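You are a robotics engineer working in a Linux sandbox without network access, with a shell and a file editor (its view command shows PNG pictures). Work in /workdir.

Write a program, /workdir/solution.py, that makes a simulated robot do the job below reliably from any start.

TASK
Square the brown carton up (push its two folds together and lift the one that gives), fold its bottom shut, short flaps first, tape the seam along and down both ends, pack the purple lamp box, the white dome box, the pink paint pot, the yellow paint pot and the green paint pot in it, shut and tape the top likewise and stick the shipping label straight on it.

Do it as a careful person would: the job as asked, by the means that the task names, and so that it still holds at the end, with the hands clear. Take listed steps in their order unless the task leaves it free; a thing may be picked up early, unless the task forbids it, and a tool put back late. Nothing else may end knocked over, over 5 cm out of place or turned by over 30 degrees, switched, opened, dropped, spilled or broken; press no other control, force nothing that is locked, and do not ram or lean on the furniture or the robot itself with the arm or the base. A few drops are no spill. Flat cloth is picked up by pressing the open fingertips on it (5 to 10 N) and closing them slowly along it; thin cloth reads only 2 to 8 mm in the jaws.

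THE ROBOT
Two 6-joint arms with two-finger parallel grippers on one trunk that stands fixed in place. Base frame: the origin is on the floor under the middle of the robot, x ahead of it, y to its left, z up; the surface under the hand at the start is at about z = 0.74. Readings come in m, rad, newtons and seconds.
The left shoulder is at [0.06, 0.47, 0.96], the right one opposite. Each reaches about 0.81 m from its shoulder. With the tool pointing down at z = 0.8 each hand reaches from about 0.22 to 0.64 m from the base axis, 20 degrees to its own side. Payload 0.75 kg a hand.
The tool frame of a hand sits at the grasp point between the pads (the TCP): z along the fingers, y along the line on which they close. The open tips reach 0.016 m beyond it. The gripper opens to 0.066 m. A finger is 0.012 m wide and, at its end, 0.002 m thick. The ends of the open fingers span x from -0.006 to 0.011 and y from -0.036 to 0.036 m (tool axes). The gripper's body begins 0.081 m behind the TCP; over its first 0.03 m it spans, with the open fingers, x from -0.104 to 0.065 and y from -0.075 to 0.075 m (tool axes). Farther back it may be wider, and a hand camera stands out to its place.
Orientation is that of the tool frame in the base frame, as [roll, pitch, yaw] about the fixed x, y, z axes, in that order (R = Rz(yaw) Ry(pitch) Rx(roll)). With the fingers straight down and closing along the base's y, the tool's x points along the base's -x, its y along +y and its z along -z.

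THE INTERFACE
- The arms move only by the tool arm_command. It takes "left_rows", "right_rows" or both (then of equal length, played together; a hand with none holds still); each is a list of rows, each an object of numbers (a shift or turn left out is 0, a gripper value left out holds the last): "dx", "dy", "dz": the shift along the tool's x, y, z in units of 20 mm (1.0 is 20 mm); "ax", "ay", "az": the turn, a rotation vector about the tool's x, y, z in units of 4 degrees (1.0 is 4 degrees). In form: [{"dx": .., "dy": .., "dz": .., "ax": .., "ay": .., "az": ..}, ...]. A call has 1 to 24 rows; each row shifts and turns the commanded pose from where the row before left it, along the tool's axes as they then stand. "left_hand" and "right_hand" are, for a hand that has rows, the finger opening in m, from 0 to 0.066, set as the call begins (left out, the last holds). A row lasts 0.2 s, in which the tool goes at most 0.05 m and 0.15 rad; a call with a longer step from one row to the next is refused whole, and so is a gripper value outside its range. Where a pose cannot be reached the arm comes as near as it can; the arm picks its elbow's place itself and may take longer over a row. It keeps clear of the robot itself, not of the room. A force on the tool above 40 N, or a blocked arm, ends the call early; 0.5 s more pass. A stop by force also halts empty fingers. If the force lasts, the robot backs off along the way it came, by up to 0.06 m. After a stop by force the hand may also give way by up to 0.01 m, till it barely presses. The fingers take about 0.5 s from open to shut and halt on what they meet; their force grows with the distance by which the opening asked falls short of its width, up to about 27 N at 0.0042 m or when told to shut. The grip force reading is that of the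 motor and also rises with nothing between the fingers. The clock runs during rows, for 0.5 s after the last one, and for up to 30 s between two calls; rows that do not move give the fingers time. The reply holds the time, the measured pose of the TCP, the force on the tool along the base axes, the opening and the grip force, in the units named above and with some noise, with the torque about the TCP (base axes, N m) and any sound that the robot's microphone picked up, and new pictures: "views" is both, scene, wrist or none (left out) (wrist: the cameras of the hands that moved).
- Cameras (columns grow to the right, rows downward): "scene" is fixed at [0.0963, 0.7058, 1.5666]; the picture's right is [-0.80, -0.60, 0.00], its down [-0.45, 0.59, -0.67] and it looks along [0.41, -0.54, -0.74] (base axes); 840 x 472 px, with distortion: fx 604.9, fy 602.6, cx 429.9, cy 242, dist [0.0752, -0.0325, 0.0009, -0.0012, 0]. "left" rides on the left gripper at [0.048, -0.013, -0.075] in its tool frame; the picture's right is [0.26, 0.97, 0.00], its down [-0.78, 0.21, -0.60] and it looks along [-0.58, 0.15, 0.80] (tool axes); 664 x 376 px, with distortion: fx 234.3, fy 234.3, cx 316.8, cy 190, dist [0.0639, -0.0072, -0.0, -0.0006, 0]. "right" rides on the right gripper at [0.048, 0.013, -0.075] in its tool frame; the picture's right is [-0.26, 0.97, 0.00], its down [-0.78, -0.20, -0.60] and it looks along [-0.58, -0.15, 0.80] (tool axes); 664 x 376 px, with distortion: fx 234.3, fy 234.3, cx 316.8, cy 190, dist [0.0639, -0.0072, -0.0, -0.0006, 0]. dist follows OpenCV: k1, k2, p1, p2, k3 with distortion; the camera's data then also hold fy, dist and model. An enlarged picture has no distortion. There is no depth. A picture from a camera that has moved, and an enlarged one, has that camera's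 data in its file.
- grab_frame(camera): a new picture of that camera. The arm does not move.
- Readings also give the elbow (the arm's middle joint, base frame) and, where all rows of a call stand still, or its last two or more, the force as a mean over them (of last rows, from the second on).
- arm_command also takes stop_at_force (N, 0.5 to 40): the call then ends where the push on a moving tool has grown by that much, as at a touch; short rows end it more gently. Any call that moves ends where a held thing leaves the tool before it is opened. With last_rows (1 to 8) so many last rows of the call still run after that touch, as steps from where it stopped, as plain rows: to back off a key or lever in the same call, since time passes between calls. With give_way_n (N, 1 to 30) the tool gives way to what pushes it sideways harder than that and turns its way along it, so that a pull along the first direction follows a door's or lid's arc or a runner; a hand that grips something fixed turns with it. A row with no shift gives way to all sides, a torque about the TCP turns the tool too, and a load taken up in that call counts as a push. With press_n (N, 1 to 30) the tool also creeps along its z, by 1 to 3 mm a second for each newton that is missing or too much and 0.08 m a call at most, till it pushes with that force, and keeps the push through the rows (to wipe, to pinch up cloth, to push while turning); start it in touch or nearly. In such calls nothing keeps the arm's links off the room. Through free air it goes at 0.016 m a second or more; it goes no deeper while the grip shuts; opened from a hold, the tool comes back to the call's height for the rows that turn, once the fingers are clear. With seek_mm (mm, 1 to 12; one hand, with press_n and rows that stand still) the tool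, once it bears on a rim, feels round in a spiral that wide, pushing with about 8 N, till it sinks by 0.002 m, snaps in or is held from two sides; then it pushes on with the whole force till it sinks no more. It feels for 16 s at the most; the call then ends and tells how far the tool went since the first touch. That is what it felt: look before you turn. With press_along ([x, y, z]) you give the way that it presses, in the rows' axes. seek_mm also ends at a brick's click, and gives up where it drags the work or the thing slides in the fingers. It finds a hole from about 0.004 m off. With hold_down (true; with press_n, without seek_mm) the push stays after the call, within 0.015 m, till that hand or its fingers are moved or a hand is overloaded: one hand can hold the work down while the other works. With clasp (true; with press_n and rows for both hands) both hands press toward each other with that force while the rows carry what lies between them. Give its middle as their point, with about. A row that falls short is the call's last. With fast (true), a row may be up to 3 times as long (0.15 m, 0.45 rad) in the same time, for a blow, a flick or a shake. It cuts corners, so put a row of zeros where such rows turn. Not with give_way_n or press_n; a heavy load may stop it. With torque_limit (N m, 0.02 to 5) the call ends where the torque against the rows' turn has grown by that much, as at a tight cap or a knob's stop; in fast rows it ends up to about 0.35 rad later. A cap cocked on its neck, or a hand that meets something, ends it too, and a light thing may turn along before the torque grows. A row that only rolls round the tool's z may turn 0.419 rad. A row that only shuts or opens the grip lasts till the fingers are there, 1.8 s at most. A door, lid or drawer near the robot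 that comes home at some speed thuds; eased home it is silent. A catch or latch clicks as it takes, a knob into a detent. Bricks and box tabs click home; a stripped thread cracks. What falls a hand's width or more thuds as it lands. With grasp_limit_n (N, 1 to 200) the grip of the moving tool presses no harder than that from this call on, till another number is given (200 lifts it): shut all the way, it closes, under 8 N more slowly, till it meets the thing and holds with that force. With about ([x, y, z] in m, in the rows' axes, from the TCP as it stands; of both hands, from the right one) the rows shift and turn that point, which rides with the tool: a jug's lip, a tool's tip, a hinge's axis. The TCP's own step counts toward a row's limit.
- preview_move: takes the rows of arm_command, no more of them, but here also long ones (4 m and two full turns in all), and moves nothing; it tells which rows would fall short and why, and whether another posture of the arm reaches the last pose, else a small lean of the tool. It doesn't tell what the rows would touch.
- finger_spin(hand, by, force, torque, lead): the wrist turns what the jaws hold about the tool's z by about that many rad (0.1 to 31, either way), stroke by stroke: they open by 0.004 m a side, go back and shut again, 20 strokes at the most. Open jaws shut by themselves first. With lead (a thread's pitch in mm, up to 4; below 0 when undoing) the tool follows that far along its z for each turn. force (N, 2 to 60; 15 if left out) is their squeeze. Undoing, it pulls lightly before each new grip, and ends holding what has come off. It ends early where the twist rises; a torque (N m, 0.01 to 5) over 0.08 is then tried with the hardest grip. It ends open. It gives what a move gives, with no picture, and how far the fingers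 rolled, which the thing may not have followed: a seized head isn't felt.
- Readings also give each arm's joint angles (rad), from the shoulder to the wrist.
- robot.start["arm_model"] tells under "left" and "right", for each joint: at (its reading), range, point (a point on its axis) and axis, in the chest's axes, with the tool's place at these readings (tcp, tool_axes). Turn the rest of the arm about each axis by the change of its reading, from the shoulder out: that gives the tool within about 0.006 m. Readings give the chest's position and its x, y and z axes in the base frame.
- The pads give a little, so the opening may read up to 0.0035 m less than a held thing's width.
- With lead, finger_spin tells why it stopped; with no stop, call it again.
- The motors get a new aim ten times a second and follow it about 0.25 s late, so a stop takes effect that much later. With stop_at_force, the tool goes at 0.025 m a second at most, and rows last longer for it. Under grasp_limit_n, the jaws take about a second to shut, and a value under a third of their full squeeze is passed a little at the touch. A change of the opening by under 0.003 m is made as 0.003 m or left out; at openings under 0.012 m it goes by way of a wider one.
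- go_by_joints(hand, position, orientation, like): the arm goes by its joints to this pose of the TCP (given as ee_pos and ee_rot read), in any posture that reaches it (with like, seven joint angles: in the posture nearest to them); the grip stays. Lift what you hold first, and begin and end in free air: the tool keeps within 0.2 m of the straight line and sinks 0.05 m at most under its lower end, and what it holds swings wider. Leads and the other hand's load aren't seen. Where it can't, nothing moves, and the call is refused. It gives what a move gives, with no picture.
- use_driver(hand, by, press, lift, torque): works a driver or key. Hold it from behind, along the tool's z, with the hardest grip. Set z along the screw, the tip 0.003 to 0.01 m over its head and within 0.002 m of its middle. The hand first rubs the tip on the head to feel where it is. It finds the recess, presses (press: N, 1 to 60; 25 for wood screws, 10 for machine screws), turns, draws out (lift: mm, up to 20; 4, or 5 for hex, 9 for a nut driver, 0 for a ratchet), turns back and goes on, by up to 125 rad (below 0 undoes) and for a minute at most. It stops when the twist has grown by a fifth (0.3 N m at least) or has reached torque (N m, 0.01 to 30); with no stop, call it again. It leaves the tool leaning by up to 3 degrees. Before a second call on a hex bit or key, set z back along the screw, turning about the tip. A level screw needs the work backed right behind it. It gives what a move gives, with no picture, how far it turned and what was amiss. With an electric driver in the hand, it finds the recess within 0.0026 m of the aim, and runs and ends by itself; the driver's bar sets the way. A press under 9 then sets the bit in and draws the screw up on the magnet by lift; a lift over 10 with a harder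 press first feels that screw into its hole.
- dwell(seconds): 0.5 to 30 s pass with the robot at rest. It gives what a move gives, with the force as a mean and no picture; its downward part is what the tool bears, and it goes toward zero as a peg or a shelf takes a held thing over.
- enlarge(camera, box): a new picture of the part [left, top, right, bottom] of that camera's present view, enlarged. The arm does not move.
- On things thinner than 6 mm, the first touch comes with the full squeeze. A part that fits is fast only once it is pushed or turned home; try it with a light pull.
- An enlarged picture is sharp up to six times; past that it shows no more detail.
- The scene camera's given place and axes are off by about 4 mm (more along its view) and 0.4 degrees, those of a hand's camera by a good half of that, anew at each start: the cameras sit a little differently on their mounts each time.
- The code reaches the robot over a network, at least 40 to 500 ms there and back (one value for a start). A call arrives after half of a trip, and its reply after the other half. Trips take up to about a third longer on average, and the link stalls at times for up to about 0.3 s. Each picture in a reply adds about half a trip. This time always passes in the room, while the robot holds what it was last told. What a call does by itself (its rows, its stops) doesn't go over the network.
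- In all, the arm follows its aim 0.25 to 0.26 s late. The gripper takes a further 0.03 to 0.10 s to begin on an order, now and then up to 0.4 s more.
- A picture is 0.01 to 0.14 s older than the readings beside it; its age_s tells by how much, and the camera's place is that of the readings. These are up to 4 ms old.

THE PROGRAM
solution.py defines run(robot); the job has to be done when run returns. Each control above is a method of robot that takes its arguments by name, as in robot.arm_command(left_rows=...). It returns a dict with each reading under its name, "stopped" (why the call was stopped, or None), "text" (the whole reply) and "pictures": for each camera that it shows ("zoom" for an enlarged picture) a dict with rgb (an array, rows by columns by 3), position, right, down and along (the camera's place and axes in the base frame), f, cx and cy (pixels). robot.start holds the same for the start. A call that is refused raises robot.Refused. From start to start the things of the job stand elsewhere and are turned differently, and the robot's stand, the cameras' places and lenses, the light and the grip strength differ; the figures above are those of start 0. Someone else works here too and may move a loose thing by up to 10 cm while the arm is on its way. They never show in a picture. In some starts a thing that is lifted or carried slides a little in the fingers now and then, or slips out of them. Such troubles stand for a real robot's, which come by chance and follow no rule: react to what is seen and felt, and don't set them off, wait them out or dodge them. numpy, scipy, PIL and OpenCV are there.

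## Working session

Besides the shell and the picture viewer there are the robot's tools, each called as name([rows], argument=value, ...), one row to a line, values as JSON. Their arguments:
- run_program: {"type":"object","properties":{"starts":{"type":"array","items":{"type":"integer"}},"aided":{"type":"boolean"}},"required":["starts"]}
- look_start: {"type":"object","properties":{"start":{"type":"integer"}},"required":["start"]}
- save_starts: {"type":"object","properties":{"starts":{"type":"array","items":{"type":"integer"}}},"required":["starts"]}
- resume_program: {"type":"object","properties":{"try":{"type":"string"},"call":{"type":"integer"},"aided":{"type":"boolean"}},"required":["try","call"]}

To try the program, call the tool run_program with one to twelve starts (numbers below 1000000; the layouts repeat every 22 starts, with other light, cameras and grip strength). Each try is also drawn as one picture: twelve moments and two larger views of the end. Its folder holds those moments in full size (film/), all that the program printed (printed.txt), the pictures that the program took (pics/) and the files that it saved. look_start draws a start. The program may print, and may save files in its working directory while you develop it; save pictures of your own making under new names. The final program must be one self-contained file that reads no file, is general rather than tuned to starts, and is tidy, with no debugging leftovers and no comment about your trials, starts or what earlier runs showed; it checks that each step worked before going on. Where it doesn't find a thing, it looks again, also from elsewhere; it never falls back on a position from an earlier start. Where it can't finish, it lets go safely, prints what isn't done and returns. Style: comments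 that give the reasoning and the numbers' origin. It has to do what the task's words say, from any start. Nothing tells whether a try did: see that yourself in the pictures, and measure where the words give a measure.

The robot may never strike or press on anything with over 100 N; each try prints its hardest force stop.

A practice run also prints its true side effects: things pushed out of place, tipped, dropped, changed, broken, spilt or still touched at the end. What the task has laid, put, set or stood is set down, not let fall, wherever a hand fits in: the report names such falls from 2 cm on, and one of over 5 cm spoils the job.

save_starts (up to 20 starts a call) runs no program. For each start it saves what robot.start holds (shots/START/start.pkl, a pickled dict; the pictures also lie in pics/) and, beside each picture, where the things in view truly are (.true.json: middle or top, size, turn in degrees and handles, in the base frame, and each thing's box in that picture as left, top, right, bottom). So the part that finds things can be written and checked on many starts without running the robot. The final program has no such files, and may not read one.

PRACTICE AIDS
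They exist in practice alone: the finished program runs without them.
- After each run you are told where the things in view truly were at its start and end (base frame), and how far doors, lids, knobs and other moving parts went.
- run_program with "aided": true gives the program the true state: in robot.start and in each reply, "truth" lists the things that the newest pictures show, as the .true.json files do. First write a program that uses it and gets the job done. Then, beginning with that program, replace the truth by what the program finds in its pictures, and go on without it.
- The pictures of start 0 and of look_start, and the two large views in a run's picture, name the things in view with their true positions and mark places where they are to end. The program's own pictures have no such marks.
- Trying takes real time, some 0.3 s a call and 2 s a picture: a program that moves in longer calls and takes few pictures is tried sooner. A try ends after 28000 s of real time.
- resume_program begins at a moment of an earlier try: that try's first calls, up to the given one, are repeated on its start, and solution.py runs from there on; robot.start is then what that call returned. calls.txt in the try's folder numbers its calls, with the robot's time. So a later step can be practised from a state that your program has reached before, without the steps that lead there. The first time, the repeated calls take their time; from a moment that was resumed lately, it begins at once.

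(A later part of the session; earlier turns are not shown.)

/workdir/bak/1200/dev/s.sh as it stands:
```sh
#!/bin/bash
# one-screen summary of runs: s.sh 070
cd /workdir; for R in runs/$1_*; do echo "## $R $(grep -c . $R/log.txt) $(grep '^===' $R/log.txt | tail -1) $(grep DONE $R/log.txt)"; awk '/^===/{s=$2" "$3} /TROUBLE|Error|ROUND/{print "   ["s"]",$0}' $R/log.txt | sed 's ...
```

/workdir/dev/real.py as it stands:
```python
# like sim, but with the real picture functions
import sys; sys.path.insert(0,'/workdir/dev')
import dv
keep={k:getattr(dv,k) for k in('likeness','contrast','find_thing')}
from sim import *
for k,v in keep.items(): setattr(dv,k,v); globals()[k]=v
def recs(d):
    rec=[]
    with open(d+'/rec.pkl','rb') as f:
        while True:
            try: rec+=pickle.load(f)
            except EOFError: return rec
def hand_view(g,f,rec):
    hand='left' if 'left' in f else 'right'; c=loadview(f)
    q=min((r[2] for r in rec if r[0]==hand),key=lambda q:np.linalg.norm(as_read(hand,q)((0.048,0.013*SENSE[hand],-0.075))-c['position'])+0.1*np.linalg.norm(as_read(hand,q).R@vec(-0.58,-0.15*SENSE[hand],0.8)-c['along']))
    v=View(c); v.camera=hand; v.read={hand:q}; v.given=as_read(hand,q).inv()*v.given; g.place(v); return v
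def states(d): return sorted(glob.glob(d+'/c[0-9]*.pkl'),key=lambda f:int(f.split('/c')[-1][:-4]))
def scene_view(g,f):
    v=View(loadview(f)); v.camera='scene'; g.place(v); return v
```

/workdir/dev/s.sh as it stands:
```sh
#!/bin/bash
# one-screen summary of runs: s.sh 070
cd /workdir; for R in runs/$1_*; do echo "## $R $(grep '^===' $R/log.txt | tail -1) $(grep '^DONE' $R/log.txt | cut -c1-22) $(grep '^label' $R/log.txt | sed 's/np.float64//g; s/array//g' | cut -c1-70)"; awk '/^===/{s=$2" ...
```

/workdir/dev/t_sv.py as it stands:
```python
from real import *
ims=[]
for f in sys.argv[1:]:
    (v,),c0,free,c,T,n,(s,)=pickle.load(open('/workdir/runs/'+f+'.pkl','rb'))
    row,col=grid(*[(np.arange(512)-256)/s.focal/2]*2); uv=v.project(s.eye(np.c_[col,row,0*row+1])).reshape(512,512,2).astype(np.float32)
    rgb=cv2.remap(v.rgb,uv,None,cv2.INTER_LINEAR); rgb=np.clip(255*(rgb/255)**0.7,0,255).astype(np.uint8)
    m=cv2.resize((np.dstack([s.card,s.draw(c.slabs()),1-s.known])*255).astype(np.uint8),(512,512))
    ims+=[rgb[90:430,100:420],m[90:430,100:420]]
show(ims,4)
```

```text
Trouble: the tape does not take.
Trouble: the tape does not take.
Trouble: the right hand cannot reach [0.171 0.252 1.043].
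Trouble: a move was stopped (stopped in row 9 (right hand): the arm was blocked; the commanded pose is now the measured one).
EXC dv.Trouble: the step failed each time

start 53: the program ran to its end; ended at 1457 s after 637 calls; force stops 0; side effects: none; picture: runs/100_start53/film.png
truly, at the start (base frame, m): brown carton middle [0.471, -0.027, 0.742], turned -85.0 degrees; purple lamp box middle [0.344, -0.387, 0.756], turned -90.0 degrees; brown carton inside top [0.426, -0.03, 0.828], turned -85.0 degrees; white dome box middle [0.392, -0.649, 0.76], turned -106.0 degrees; pink paint pot middle [0.347, 0.178, 0.76], turned 170.0 degrees; yellow paint pot middle [0.308, 0.322, 0.76], turned -103.0 degrees; green paint pot middle [0.52, 0.418, 0.76], turned -148.0 degrees; shipping label middle [0.5, 0.211, 0.815], turned -119.0 degrees; label feeder middle [0.523, 0.199, 0.777], turned -119.0 degrees; brown carton back bottom flap middle [0.391, -0.204, 0.752], turned to 0.0 degrees (shut 90.0, open 0.0); brown carton front bottom flap middle [0.377, -0.034, 0.742], turned to 0.0 degrees (shut 90.0, open 0.0); brown carton right bottom flap middle [0.398, -0.238, 0.745], turned to -0.0 degrees (shut 90.0, open 0.0); brown carton left bottom flap middle [0.378, 0.001, 0.749], turned to 0.0 degrees (shut 90.0, open 0.0); brown carton back wall middle [0.485, -0.196, 0.752], turned to 178.0 degrees (shut 90.0, open 0.0); brown carton left wall middle [0.468, 0.009, 0.749], turned to 2.0 degrees (shut 90.0, open 0.0); brown carton left top flap middle [0.557, 0.016, 0.749], turned to 0.0 degrees (shut 90.0, open 0.0)
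truly, at the end (base frame, m): brown carton middle [0.451, 0.058, 0.792], turned -42.0 degrees; shipping label middle [0.42, 0.028, 0.845], turned -133.0 degrees; red tape gun middle [0.617, -0.447, 0.769], turned 22.0 degrees; brown carton right top flap middle [0.451, -0.058, 0.835], turned to 95.4 degrees (shut 90.0, open 0.0); brown carton left wall middle [0.302, 0.076, 0.792], turned to 90.6 degrees (shut 90.0, open 0.0); brown carton back top flap middle [0.362, -0.038, 0.843], turned to 90.1 degrees (shut 90.0, open 0.0)
truly, parts that move: brown carton back bottom flap turns from 90 (shut) to 0 (open) degrees: 0 at the start, -2.4 to 90.5 on the way, 90 at the end; brown carton front bottom flap turns from 90 (shut) to 0 (open) degrees: 0 at the start, 0 to 90.5 on the way, 90 at the end; brown carton right bottom flap turns from 90 (shut) to 0 (open) degrees: -0 at the start, -0 to 152.8 on the way, 89.7 at the end; brown carton left bottom flap turns from 90 (shut) to 0 (open) degrees: 0 at the start, 0 to 153.6 on the way, 89.7 at the end; brown carton back wall turns from 90 (shut) to 0 (open) degrees: 178 at the start, 45 to 178 on the way, 89.4 at the end; brown carton left wall turns from 90 (shut) to 0 (open) degrees: 2 at the start, 2 to 135 on the way, 90.6 at the end; brown carton left top flap turns from 90 (shut) to 0 (open) degrees: 0 at the start, 0 to 156.5 on the way, 95.5 at the end; brown carton front top flap turns from 90 (shut) to 0 (open) degrees: 0 at the start, -72.4 to 90.5 on the way, 90.5 at the end
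Trouble: a move was stopped (stopped in row 5 (left hand): the held thing left the tool; the commanded pose is now the measured one).
Trouble: a move was stopped (stopped in row 11 (right hand): the arm was blocked; the commanded pose is now the measured one).
Trouble: a move was stopped (stopped in row 9 (right hand): the arm was blocked; the commanded pose is now the measured one).

start 54: the program ran to its end; ended at 2393 s after 930 calls; force stops 0; side effects: none; picture: runs/100_start54/film.png
truly, at the start (base frame, m): brown carton middle [0.48, 0.035, 0.742], turned -90.0 degrees; purple lamp box middle [0.365, -0.36, 0.756], turned -86.0 degrees; brown carton inside top [0.435, 0.035, 0.828], turned -90.0 degrees; white dome box middle [0.378, -0.571, 0.76], turned 178.0 degrees; pink paint pot middle [0.357, 0.311, 0.76], turned 0.0 degrees; yellow paint pot middle [0.469, 0.304, 0.76], turned 65.0 degrees; green paint pot middle [0.479, 0.437, 0.76], turned 76.0 degrees; shipping label middle [0.555, 0.29, 0.815], turned -90.0 degrees; brown carton left bottom flap middle [0.39, 0.07, 0.749], turned to 0.0 degrees (shut 90.0, open 0.0); brown carton front bottom flap middle [0.386, 0.035, 0.742], turned to 0.0 degrees (shut 90.0, open 0.0); brown carton left wall middle [0.48, 0.07, 0.749], turned to 2.0 degrees (shut 90.0, open 0.0); label feeder middle [0.581, 0.29, 0.777], turned -90.0 degrees; brown carton back bottom flap middle [0.386, -0.135, 0.752], turned to 0.0 degrees (shut 90.0, open 0.0); brown carton right bottom flap middle [0.39, -0.17, 0.745], turned to -0.0 degrees (shut 90.0, open 0.0); brown carton left top flap middle [0.57, 0.07, 0.749], turned to 0.0 degrees (shut 90.0, open 0.0); brown carton back wall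 middle [0.48, -0.135, 0.752], turned to 178.0 degrees (shut 90.0, open 0.0)
truly, at the end (base frame, m): brown carton middle [0.495, 0.067, 0.792], turned -42.0 degrees; purple lamp box middle [0.486, -0.002, 0.763], turned -133.0 degrees; brown carton inside top [0.437, 0.003, 0.748], turned -42.0 degrees; white dome box middle [0.469, 0.052, 0.765], turned 138.0 degrees; pink paint pot middle [0.418, -0.063, 0.766], turned -104.0 degrees; yellow paint pot middle [0.441, 0.011, 0.763], turned 67.0 degrees; green paint pot middle [0.401, -0.016, 0.766], turned -78.0 degrees; shipping label middle [0.555, 0.29, 0.815], turned -90.0 degrees; label feeder middle [0.581, 0.29, 0.777], turned -90.0 degrees; brown carton left top flap middle [0.382, 0.054, 0.836], turned to 94.1 degrees (shut 90.0, open 0.0); brown carton left wall middle [0.349, 0.082, 0.792], turned to 87.8 degrees (shut 90.0, open 0.0)
truly, parts that move: brown carton left bottom flap turns from 90 (shut) to 0 (open) degrees: 0 at the start, 0 to 153.5 on the way, 89.7 at the end; brown carton front bottom flap turns from 90 (shut) to 0 (open) degrees: 0 at the start, 0 to 90.4 on the way, 90 at the end; brown carton left wall turns from 90 (shut) to 0 (open) degrees: 2 at the start, 2 to 135 on the way, 87.8 at the end; brown carton back bottom flap turns from 90 (shut) to 0 (open) degrees: 0 at the start, -2.5 to 90.3 on the way, 90 at the end; brown carton right bottom flap turns from 90 (shut) to 0 (open) degrees: -0 at the start, -0 to 152.8 on the way, 89.7 at the end; brown carton left top flap turns from 90 (shut) to 0 (open) degrees: 0 at the start, 0 to 155.6 on the way, 94.1 at the end; brown carton back wall turns from 90 (shut) to 0 (open) degrees: 178 at the start, 45 to 178 on the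 way, 92.2 at the end; brown carton front top flap turns from 90 (shut) to 0 (open) degrees: 0 at the start, -75.1 to 90.4 on the way, 90.4 at the end
/workdir/dev/dv.py:125: RuntimeWarning: Mean of empty slice.
  a,b=np.array(a),np.array(b); R=Rotation.align_vectors(b-b.mean(0),a-a.mean(0))[0].as_matrix()
  ret = ret.dtype.type(ret / rcount)
Trouble: the tape does not hold the flaps.
Trouble: the tape does not hold the flaps.
Trouble: the tape does not hold the flaps.
Trouble: the tape does not hold the flaps.
Trouble: the tape does not hold the flaps.
Trouble: the tape does not hold the flaps.
Trouble: the tape does not hold the flaps.
EXC dv.Trouble: the step failed each time

start 55: the program ran to its end; ended at 1685 s after 675 calls; force stops 0; side effects: none; picture: runs/100_start55/film.png
truly, at the start (base frame, m): brown carton middle [0.48, 0.085, 0.742], turned -90.0 degrees; purple lamp box middle [0.445, -0.481, 0.756], turned 147.0 degrees; brown carton inside top [0.435, 0.085, 0.828], turned -90.0 degrees; white dome box middle [0.313, -0.424, 0.76], turned 169.0 degrees; pink paint pot middle [0.404, 0.252, 0.76], turned 4.0 degrees; yellow paint pot middle [0.43, 0.347, 0.76], turned -136.0 degrees; green paint pot middle [0.457, 0.494, 0.76], turned -67.0 degrees; shipping label middle [0.555, 0.34, 0.815], turned -90.0 degrees; label feeder middle [0.581, 0.34, 0.777], turned -90.0 degrees; brown carton left wall middle [0.48, 0.12, 0.749], turned to 2.0 degrees (shut 90.0, open 0.0); brown carton left bottom flap middle [0.39, 0.12, 0.749], turned to 0.0 degrees (shut 90.0, open 0.0); brown carton back bottom flap middle [0.386, -0.085, 0.752], turned to 0.0 degrees (shut 90.0, open 0.0); brown carton left top flap middle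 [0.57, 0.12, 0.749], turned to 0.0 degrees (shut 90.0, open 0.0); brown carton right bottom flap middle [0.39, -0.12, 0.745], turned to -0.0 degrees (shut 90.0, open 0.0); brown carton front bottom flap middle [0.386, 0.085, 0.742], turned to 0.0 degrees (shut 90.0, open 0.0); brown carton front top flap middle [0.574, 0.085, 0.742], turned to 0.0 degrees (shut 90.0, open 0.0)
truly, at the end (base frame, m): brown carton middle [0.456, 0.062, 0.792], turned -47.0 degrees; shipping label middle [0.354, -0.016, 0.845], turned -137.0 degrees; label feeder middle [0.578, 0.34, 0.777], turned -90.0 degrees
truly, parts that move: brown carton left wall turns from 90 (shut) to 0 (open) degrees: 2 at the start, 2 to 94 on the way, 90.1 at the end; brown carton left bottom flap turns from 90 (shut) to 0 (open) degrees: 0 at the start, 0 to 153.7 on the way, 89.7 at the end; brown carton back bottom flap turns from 90 (shut) to 0 (open) degrees: 0 at the start, -2.5 to 90.5 on the way, 90 at the end; brown carton left top flap turns from 90 (shut) to 0 (open) degrees: 0 at the start, 0 to 157.5 on the way, 96.1 at the end; brown carton right bottom flap turns from 90 (shut) to 0 (open) degrees: -0 at the start, -0 to 151.8 on the way, 89.7 at the end; brown carton front bottom flap turns from 90 (shut) to 0 (open) degrees: 0 at the start, 0 to 90.5 on the way, 90 at the end; brown carton front top flap turns from 90 (shut) to 0 (open) degrees: 0 at the start, -72.7 to 90.7 on the way, 90.6 at the end; brown carton back wall turns from 90 (shut) to 0 (open) degrees: 178 at the start, 45 to 178 on the way, 89.9 at the end
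/workdir/dev/dv.py:125: RuntimeWarning: Mean of empty slice.
  a,b=np.array(a),np.array(b); R=Rotation.align_vectors(b-b.mean(0),a-a.mean(0))[0].as_matrix()
  ret = ret.dtype.type(ret / rcount)
Trouble: the lamp was moved.

start 57: the program ran to its end; ended at 1470 s after 596 calls; force stops 1, the hardest at 40 N; side effects: none; picture: runs/100_start57/film.png
truly, at the start (base frame, m): brown carton middle [0.43, 0.085, 0.742], turned -90.0 degrees; purple lamp box middle [0.315, -0.31, 0.756], turned -86.0 degrees; brown carton inside top [0.385, 0.085, 0.828], turned -90.0 degrees; white dome box middle [0.277, -0.445, 0.76], turned 58.0 degrees; pink paint pot middle [0.288, 0.419, 0.76], turned -83.0 degrees; yellow paint pot middle [0.449, 0.47, 0.76], turned 35.0 degrees; green paint pot middle [0.413, 0.392, 0.76], turned -105.0 degrees; shipping label middle [0.505, 0.34, 0.815], turned -90.0 degrees; brown carton back bottom flap middle [0.336, -0.085, 0.752], turned to 0.0 degrees (shut 90.0, open 0.0); brown carton back wall middle [0.43, -0.085, 0.752], turned to 178.0 degrees (shut 90.0, open 0.0); brown carton front bottom flap middle [0.336, 0.085, 0.742], turned to 0.0 degrees (shut 90.0, open 0.0); brown carton back top flap middle [0.524, -0.085, 0.752], turned to 0.0 degrees (shut 90.0, open 0.0); brown carton left bottom flap middle [0.34, 0.12, 0.749], turned to 0.0 degrees (shut 90.0, open 0.0); brown carton left wall middle [0.43, 0.12, 0.749], turned to 2.0 degrees (shut 90.0, open 0.0); brown carton front top flap middle [0.524, 0.085, 0.742], turned to 0.0 degrees (shut 90.0, open 0.0); brown carton left top flap middle [0.52, 0.12, 0.749], turned to 0.0 degrees (shut 90.0, open 0.0)
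truly, at the end (base frame, m): brown carton middle [0.454, 0.057, 0.792], turned -44.0 degrees; shipping label middle [0.359, -0.031, 0.845], turned -134.0 degrees; red tape gun middle [0.503, -0.342, 0.769], turned 9.0 degrees; brown carton right top flap middle [0.451, -0.061, 0.835], turned to 95.4 degrees (shut 90.0, open 0.0); brown carton back top flap middle [0.364, -0.038, 0.843], turned to 90.3 degrees (shut 90.0, open 0.0); brown carton right wall middle [0.482, -0.091, 0.792], turned to 89.9 degrees (shut 90.0, open 0.0)
truly, parts that move: brown carton back bottom flap turns from 90 (shut) to 0 (open) degrees: 0 at the start, -2.4 to 90.5 on the way, 90 at the end; brown carton back wall turns from 90 (shut) to 0 (open) degrees: 178 at the start, 45 to 178 on the way, 90.1 at the end; brown carton front bottom flap turns from 90 (shut) to 0 (open) degrees: 0 at the start, 0 to 90.5 on the way, 90 at the end; brown carton back top flap turns from 90 (shut) to 0 (open) degrees: 0 at the start, -69.6 to 90.6 on the way, 90.3 at the end; brown carton left bottom flap turns from 90 (shut) to 0 (open) degrees: 0 at the start, 0 to 153.8 on the way, 89.7 at the end; brown carton left wall turns from 90 (shut) to 0 (open) degrees: 2 at the start, 2 to 135 on the way, 89.9 at the end; brown carton front top flap turns from 90 (shut) to 0 (open) degrees: 0 at the start, -72.9 to 90.6 on the way, 90.5 at the end; brown carton left top flap turns from 90 (shut) to 0 (open) degrees: 0 at the start, 0 to 156.4 on the way, 95.4 at the end
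Trouble: the right hand cannot reach [0.443 0.011 0.769].

start 58: the program ran to its end; ended at 2505 s after 890 calls; force stops 0; side effects: parcel front top is still touched; parcel gun is still touched; picture: runs/100_start58/film.png
truly, at the start (base frame, m): brown carton middle [0.461, -0.016, 0.742], turned -74.0 degrees; purple lamp box middle [0.373, -0.372, 0.756], turned 80.0 degrees; brown carton inside top [0.418, -0.029, 0.828], turned -74.0 degrees; white dome box middle [0.411, -0.52, 0.76], turned -127.0 degrees; pink paint pot middle [0.545, 0.371, 0.76], turned 33.0 degrees; yellow paint pot middle [0.477, 0.191, 0.76], turned -132.0 degrees; green paint pot middle [0.487, 0.466, 0.76], turned 47.0 degrees; shipping label middle [0.595, 0.208, 0.815], turned -90.0 degrees; brown carton front bottom flap middle [0.371, -0.042, 0.742], turned to 0.0 degrees (shut 90.0, open 0.0); brown carton left bottom flap middle [0.365, -0.008, 0.749], turned to 0.0 degrees (shut 90.0, open 0.0); brown carton back bottom flap middle [0.419, -0.206, 0.752], turned to 0.0 degrees (shut 90.0, open 0.0); brown carton left wall middle [0.452, 0.018, 0.749], turned to 2.0 degrees (shut 90.0, open 0.0); brown carton back wall middle [0.509, -0.179, 0.752], turned to 178.0 degrees (shut 90.0, open 0.0); brown carton left top flap middle [0.538, 0.043, 0.749], turned to 0.0 degrees (shut 90.0, open 0.0); brown carton front top flap middle [0.551, 0.01, 0.742], turned to 0.0 degrees (shut 90.0, open 0.0); brown carton back top flap middle [0.599, -0.153, 0.752], turned to 0.0 degrees (shut 90.0, open 0.0)
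truly, at the end (base frame, m): brown carton middle [0.464, 0.058, 0.792], turned -40.0 degrees; purple lamp box middle [0.447, -0.011, 0.762], turned 49.0 degrees; brown carton inside top [0.407, -0.008, 0.748], turned -40.0 degrees; white dome box middle [0.433, 0.046, 0.765], turned -131.0 degrees; pink paint pot middle [0.385, -0.069, 0.766], turned -96.0 degrees; yellow paint pot middle [0.402, 0.007, 0.765], turned -82.0 degrees; green paint pot middle [0.364, -0.022, 0.766], turned -94.0 degrees; shipping label middle [0.595, 0.208, 0.815], turned -90.0 degrees; brown carton front top flap middle [0.436, 0.026, 0.843], turned to 90.6 degrees (shut 90.0, open 0.0); red tape gun middle [0.377, 0.008, 1.004], turned -44.0 degrees; brown carton left top flap middle [0.348, 0.043, 0.835], turned to 95.6 degrees (shut 90.0, open 0.0); brown carton back top flap middle [0.379, -0.041, 0.843], turned to 90.6 degrees (shut 90.0, open 0.0); brown carton front bottom flap middle [0.436, 0.025, 0.742], turned to 90.0 degrees (shut 90.0, open 0.0); brown carton right top flap middle [0.468, -0.059, 0.835], turned to 95.6 degrees (shut 90.0, open 0.0); brown carton left wall middle [0.315, 0.071, 0.792], turned to 89.8 degrees (shut 90.0, open 0.0); brown carton left bottom flap middle [0.348, 0.043, 0.745], turned to 89.8 degrees (shut 90.0, open 0.0)
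truly, parts that move: brown carton front bottom flap turns from 90 (shut) to 0 (open) degrees: 0 at the start, 0 to 90.5 on the way, 90 at the end; brown carton left bottom flap turns from 90 (shut) to 0 (open) degrees: 0 at the start, 0 to 153.8 on the way, 89.8 at the end; brown carton back bottom flap turns from 90 (shut) to 0 (open) degrees: 0 at the start, -2.5 to 90.5 on the way, 90.1 at the end; brown carton left wall turns from 90 (shut) to 0 (open) degrees: 2 at the start, 2 to 94.2 on the way, 89.8 at the end; brown carton back wall turns from 90 (shut) to 0 (open) degrees: 178 at the start, 45 to 178 on the way, 90.2 at the end; brown carton left top flap turns from 90 (shut) to 0 (open) degrees: 0 at the start, 0 to 156.9 on the way, 95.6 at the end; brown carton front top flap turns from 90 (shut) to 0 (open) degrees: 0 at the start, -73.8 to 90.6 on the way, 90.6 at the end; brown carton back top flap turns from 90 (shut) to 0 (open) degrees: 0 at the start, -70.2 to 90.6 on the way, 90.6 at the end
Trouble: the tape does not hold the flaps.
Trouble: the tape does not hold the flaps.
Trouble: the tape does not hold the flaps.
Trouble: the tape does not hold the flaps.
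Trouble: the tape does not hold the flaps.
Trouble: the tape does not hold the flaps.
Trouble: the tape tore.
EXC dv.Trouble: the step failed each time
```

```bash
cd /workdir; dev/s.sh 100 | cut -c1-210
```

```text
## runs/100_start43 === 17 label n 556 clock 1568.6 DONE 1684.2 cpu 174.59 label (([  0., -39.,   1.]), ((0.003950236513633987), (1.4636444623759
## runs/100_start45 === 17 label n 573 clock 1441.8 DONE 1549.2 cpu 184.05 label (([ 7., 40.,  1.]), ((0.007158910531638176), (0.2136385825890160
## runs/100_start47 === 17 label n 564 clock 1352.2 DONE 1440.2 cpu 174.93 label (([ 3., 45.,  1.]), ((0.0039725171358978096), (0.408550525972372
   [11 pack] TROUBLE 386 a move was stopped (stopped in row 5 (left hand): the held thing left the tool; the commanded pose is now the measured one) pack:152 carry:112 pi
## runs/100_start48 === 17 label n 670 clock 1732.9 DONE 1821.4 cpu 218.13 label (([ 6., 39.,  1.]), ((0.007697977211903378), (0.9388340673380672
   [0 square] TROUBLE 90 a fingertip missed its fold square:226 open_up:183 break_open:162
   [9 pack] TROUBLE 347 the dome was moved pack:152 carry:112 pick_up:70 see_thing:258
## runs/100_start49 === 17 label n 600 clock 1482.5 DONE 1573.3 cpu 207.40 label (([ 7., 44.,  1.]), ((0.0068007352543677235), (0.463434250941040
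   [5 lay_down] TROUBLE 225 the carton was moved lay_down:160 hold_down:39 press_on:27 confirm_carton:228
   [5 lay_down] TROUBLE 253 the left hand has no hold of the flap lay_down:166 turn_carton:93 pinches:87
## runs/100_start50 === 17 label n 532 clock 1400.7 DONE 1542.2 cpu 169.82 label (([12., 42.,  1.]), ((0.012020815280171314), (0.3107883045805856
   [0 square] TROUBLE 34 the pink is not in the left hand as it should be square:217 clear:137 carry:112 pick_up:75 holds:65
   [17 label] TROUBLE 547 a move was stopped (stopped in row 7 (left hand): the arm was blocked (hand on something outside); the commanded pose is now the measured one) l
## runs/100_start52 === 4 tape n 144 clock 443.6  
   [3 fold_long_flaps] TROUBLE 124 the carton was moved fold_long_flaps:86 push_flaps:44 confirm_carton:228
   [4 tape] TROUBLE 155 the carton was moved tape:235 lay_strip:200 hold_down:39 press_on:27 confirm_carton:228
   [4 tape] TROUBLE 190 a move was stopped (stopped in row 7 (right hand): the arm was blocked; the commanded pose is now the measured one) tape:235 lay_strip:208 start_s
   [4 tape] TROUBLE 235 the tape does not take tape:235 lay_strip:208 start_strip:155
   [4 tape] TROUBLE 281 the tape does not take tape:235 lay_strip:208 start_strip:155
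   [4 tape] TROUBLE 332 the tape does not take tape:235 lay_strip:208 start_strip:155
## runs/100_start53 === 17 label n 585 clock 1371.0 DONE 1456.6 cpu 183.96 label (([  7., -42.,   1.]), ((0.007500000000000002), (1.0076473777523
   [0 square] TROUBLE 53 a move was stopped (stopped in row 5 (left hand): the held thing left the tool; the commanded pose is now the measured one) square:217 clear:137 
   [16 tape] TROUBLE 494 a move was stopped (stopped in row 11 (right hand): the arm was blocked; the commanded pose is now the measured one) tape:235 lay_strip:208 start
   [16 tape] TROUBLE 503 a move was stopped (stopped in row 9 (right hand): the arm was blocked; the commanded pose is now the measured one) withdraw:33 put_gun_back:132 
## runs/100_start54 === 16 tape n 440 clock 1099.6  
   [16 tape] TROUBLE 510 the tape does not hold the flaps tape:243
   [16 tape] TROUBLE 585 the tape does not hold the flaps tape:243
   [16 tape] TROUBLE 657 the tape does not hold the flaps tape:243
   [16 tape] TROUBLE 719 the tape does not hold the flaps tape:243
   [16 tape] TROUBLE 787 the tape does not hold the flaps tape:243
   [16 tape] TROUBLE 857 the tape does not hold the flaps tape:243
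## runs/100_start55 === 17 label n 627 clock 1591.1 DONE 1683.3 cpu 195.12 label (([11., 42.,  1.]), ((0.010746118955674165), (0.0454846185437498
   [8 pack] TROUBLE 271 the lamp was moved pack:152 carry:112 pick_up:70 see_thing:258
## runs/100_start57 === 17 label n 543 clock 1372.9 DONE 1468.9 cpu 174.71 label (([11., 41.,  1.]), ((0.011402824010488212), (0.3415514020358782
   [0 square] TROUBLE 36 the right hand cannot reach [0.443 0.011 0.769] square:221 slide_flat:94 <genexpr>:94 solve:50
## runs/100_start58 === 16 tape n 454 clock 1218.4  
   [16 tape] TROUBLE 526 the tape does not hold the flaps tape:243
   [16 tape] TROUBLE 588 the tape does not hold the flaps tape:243
   [16 tape] TROUBLE 653 the tape does not hold the flaps tape:243
   [16 tape] TROUBLE 716 the tape does not hold the flaps tape:243
   [16 tape] TROUBLE 781 the tape does not hold the flaps tape:243
   [16 tape] TROUBLE 843 the tape does not hold the flaps tape:243
```

```bash
cd /workdir; for s in 54 58; do grep -B3 "TROUBLE.*does not hold" runs/100_start$s/log.txt | grep SAW | cut -c1-170 | head -3; done; f1=$(grep -B3 "TROUBLE.*does not hold" runs/100_start54/log.txt | grep SAW | head -1 | sed -E 's/.*n=([0-9]+) .*/\1/'); f2=$(grep -B3 "TROUBLE.*does not hold" runs/100_start58/log.txt | grep SAW | head -1 | sed -E 's/.*n=([0-9]+) .*/\1/'); cd dev; python t_sv.py 100_start54/see$f1 100_start58/see$f2
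```

```text
   SAW n=510 d=0.008 moved=1 mid=[ 0.441 -0.004  0.793] open=89.0 f1=77 b1=71 | err=[-0.   1.4  1. ] [-0.1 -0.1 -0.1] true open=88 80 80
   SAW n=585 d=0.008 moved=1 mid=[ 0.441 -0.004  0.793] open=89.0 f1=77 b1=71 | err=[-0.8  0.9  1.2] [-0.2 -0.1 -0.5] true open=88 80 80
   SAW n=657 d=0.007 moved=0 mid=[ 0.441 -0.004  0.793] open=89.0 f1=77 b1=70 | err=[-0.2  1.   1.3] [-0.3  0.  -0.3] true open=88 80 80
   SAW n=526 d=0.007 moved=2 mid=[ 0.408 -0.009  0.793] open=89.0 f1=86 b1=70 | err=[-1.1  0.9  0.2] [ 0.6 -0.   0.4] true open=89 80 80
   SAW n=588 d=0.008 moved=1 mid=[ 0.408 -0.008  0.793] open=89.0 f1=85 b1=70 | err=[-0.7  0.7  0.6] [ 0.3 -0.   0.5] true open=89 80 80
   SAW n=653 d=0.008 moved=2 mid=[ 0.407 -0.008  0.793] open=89.0 f1=85 b1=70 | err=[-1.   0.5  1. ] [-0.   0.   0.4] true open=89 80 80Traceback (most recent call last):
  File "/workdir/dev/t_sv.py", line 4, in <module>
    (v,),c0,free,c,T,n,(s,)=pickle.load(open('/workdir/runs/'+f+'.pkl','rb'))
                                        ~~~~^^^^^^^^^^^^^^^^^^^^^^^^^^^^^^^^
FileNotFoundError: [Errno 2] No such file or directory: '/workdir/runs/100_start54/see88.pkl'
```

View /workdir/v/m1.png

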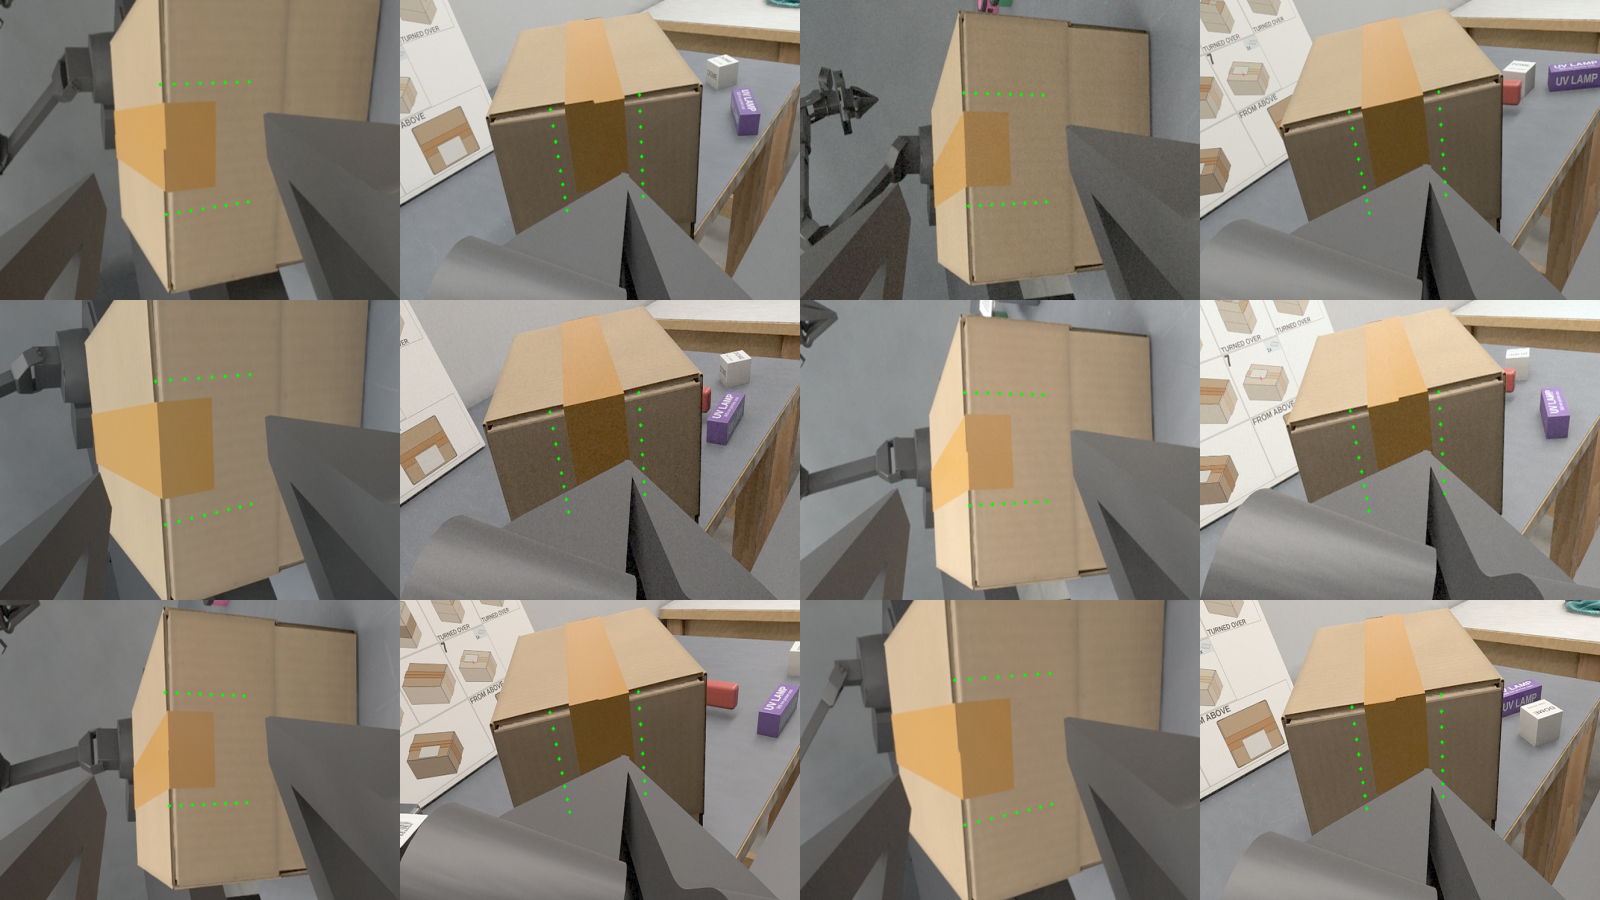

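```bash
cd /workdir/dev; cat > t_hold.py <<'E'
from real import *
import re
for d in sorted(glob.glob('/workdir/runs/100_*')+glob.glob('/workdir/runs/099_*')+glob.glob('/workdir/runs/095_*')):
    o=[]
    for f in sorted(glob.glob(d+'/see*.pkl')):
        (v,),c0,free,c,T,n,(s,)=pickle.load(open(f,'rb'))
        if not free: continue
        a=[c0.flaps[k] for k in free]
        if a==[80,80] or (a==[53,53] and len(o)<6):
            o.append(('T' if a[0]==80 else 'u')+('b' if c.end_up<0 else 't')+' %.0f/%.0f'%tuple(c.flaps[k] for k in free))
    print(d[-11:],' '.join(o[:7]))
E
python t_hold.py; python t_sv.py 100_start54/see510 100_start58/see526
```

```text
095_start20 ub 55/53 Tb 84/86 ut 54/54 ut 53/53 Tt 86/77
095_start23 ub 53/50 ub 53/58 ub 55/59 ub 55/59 ub 56/59 ub 56/59
095_start25 ub 54/52 Tb 83/86 ut 50/56 Tt 87/80
095_start26 ub 56/48 Tb 80/88 ut 53/54 Tt 85/80
095_start27 ub 54/54 Tb 84/83 ut 52/56 Tt 80/87
095_start28 ub 53/50 Tb 87/83 ut 54/53 Tt 83/86
095_start32 ub 55/52 Tb 83/87 ut 52/54 Tt 86/75
095_start33 ub 55/53 Tb 81/79 ut 49/54 Tt 80/88
095_start34 ub 53/54 Tb 80/80 ut 58/53 Tt 80/80
095_start37 ub 54/46 Tb 85/80
095_start38 ub 54/53 Tb 80/80 ut 51/54 Tt 79/84
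095_start39 ub 53/53 Tb 80/85 ut 52/55 Tt 81/86
099_start37 ub 54/48 Tb 82/83 ut 54/51 Tt 80/81
099_start40 ub 55/53 Tb 81/79 ut 50/54 Tt 82/86
099_start41 ub 53/53 Tb 82/80 ut 51/54 Tt 83/85
099_start44 ub 53/51 Tb 80/80 ut 57/54 Tt 80/80
099_start46 ub 54/50 Tb 84/86 ut 55/53 Tt 87/82
099_start51 ub 54/53 Tb 88/86 ut 47/55 Tt 84/88
100_start43 ub 54/52 Tb 85/85 ut 53/52 Tt 81/81
100_start45 ub 53/46 Tb 88/87 ut 53/52 Tt 86/83
100_start47 ub 51/52 Tb 84/86 ut 52/51 Tt 85/81
100_start48 ub 53/50 Tb 84/83 ut 53/54 Tt 82/79
100_start49 ub 53/56 Tb 80/80 ut 54/48 Tt 81/80
100_start50 ub 53/51 Tb 83/86 ut 52/53 Tt 81/83
100_start52 ub 52/54 ub 37/54 ub 38/56 ub 38/56 ub 53/55 ub 53/56
100_start53 ub 53/54 Tb 86/87 ut 52/54 ut 53/54 Tt 84/86
100_start54 ub 51/53 Tb 79/79 ut 52/53 Tt 77/71 Tt 77/71 Tt 77/70 Tt 77/71
100_start55 ub 50/47 Tb 84/87 ut 54/49 Tt 87/82
100_start57 ub 54/48 Tb 80/87 ut 51/54 Tt 83/85
100_start58 ub 43/52 Tb 74/83 ut 53/42 Tt 86/70 Tt 85/70 Tt 85/70 Tt 84/69
```

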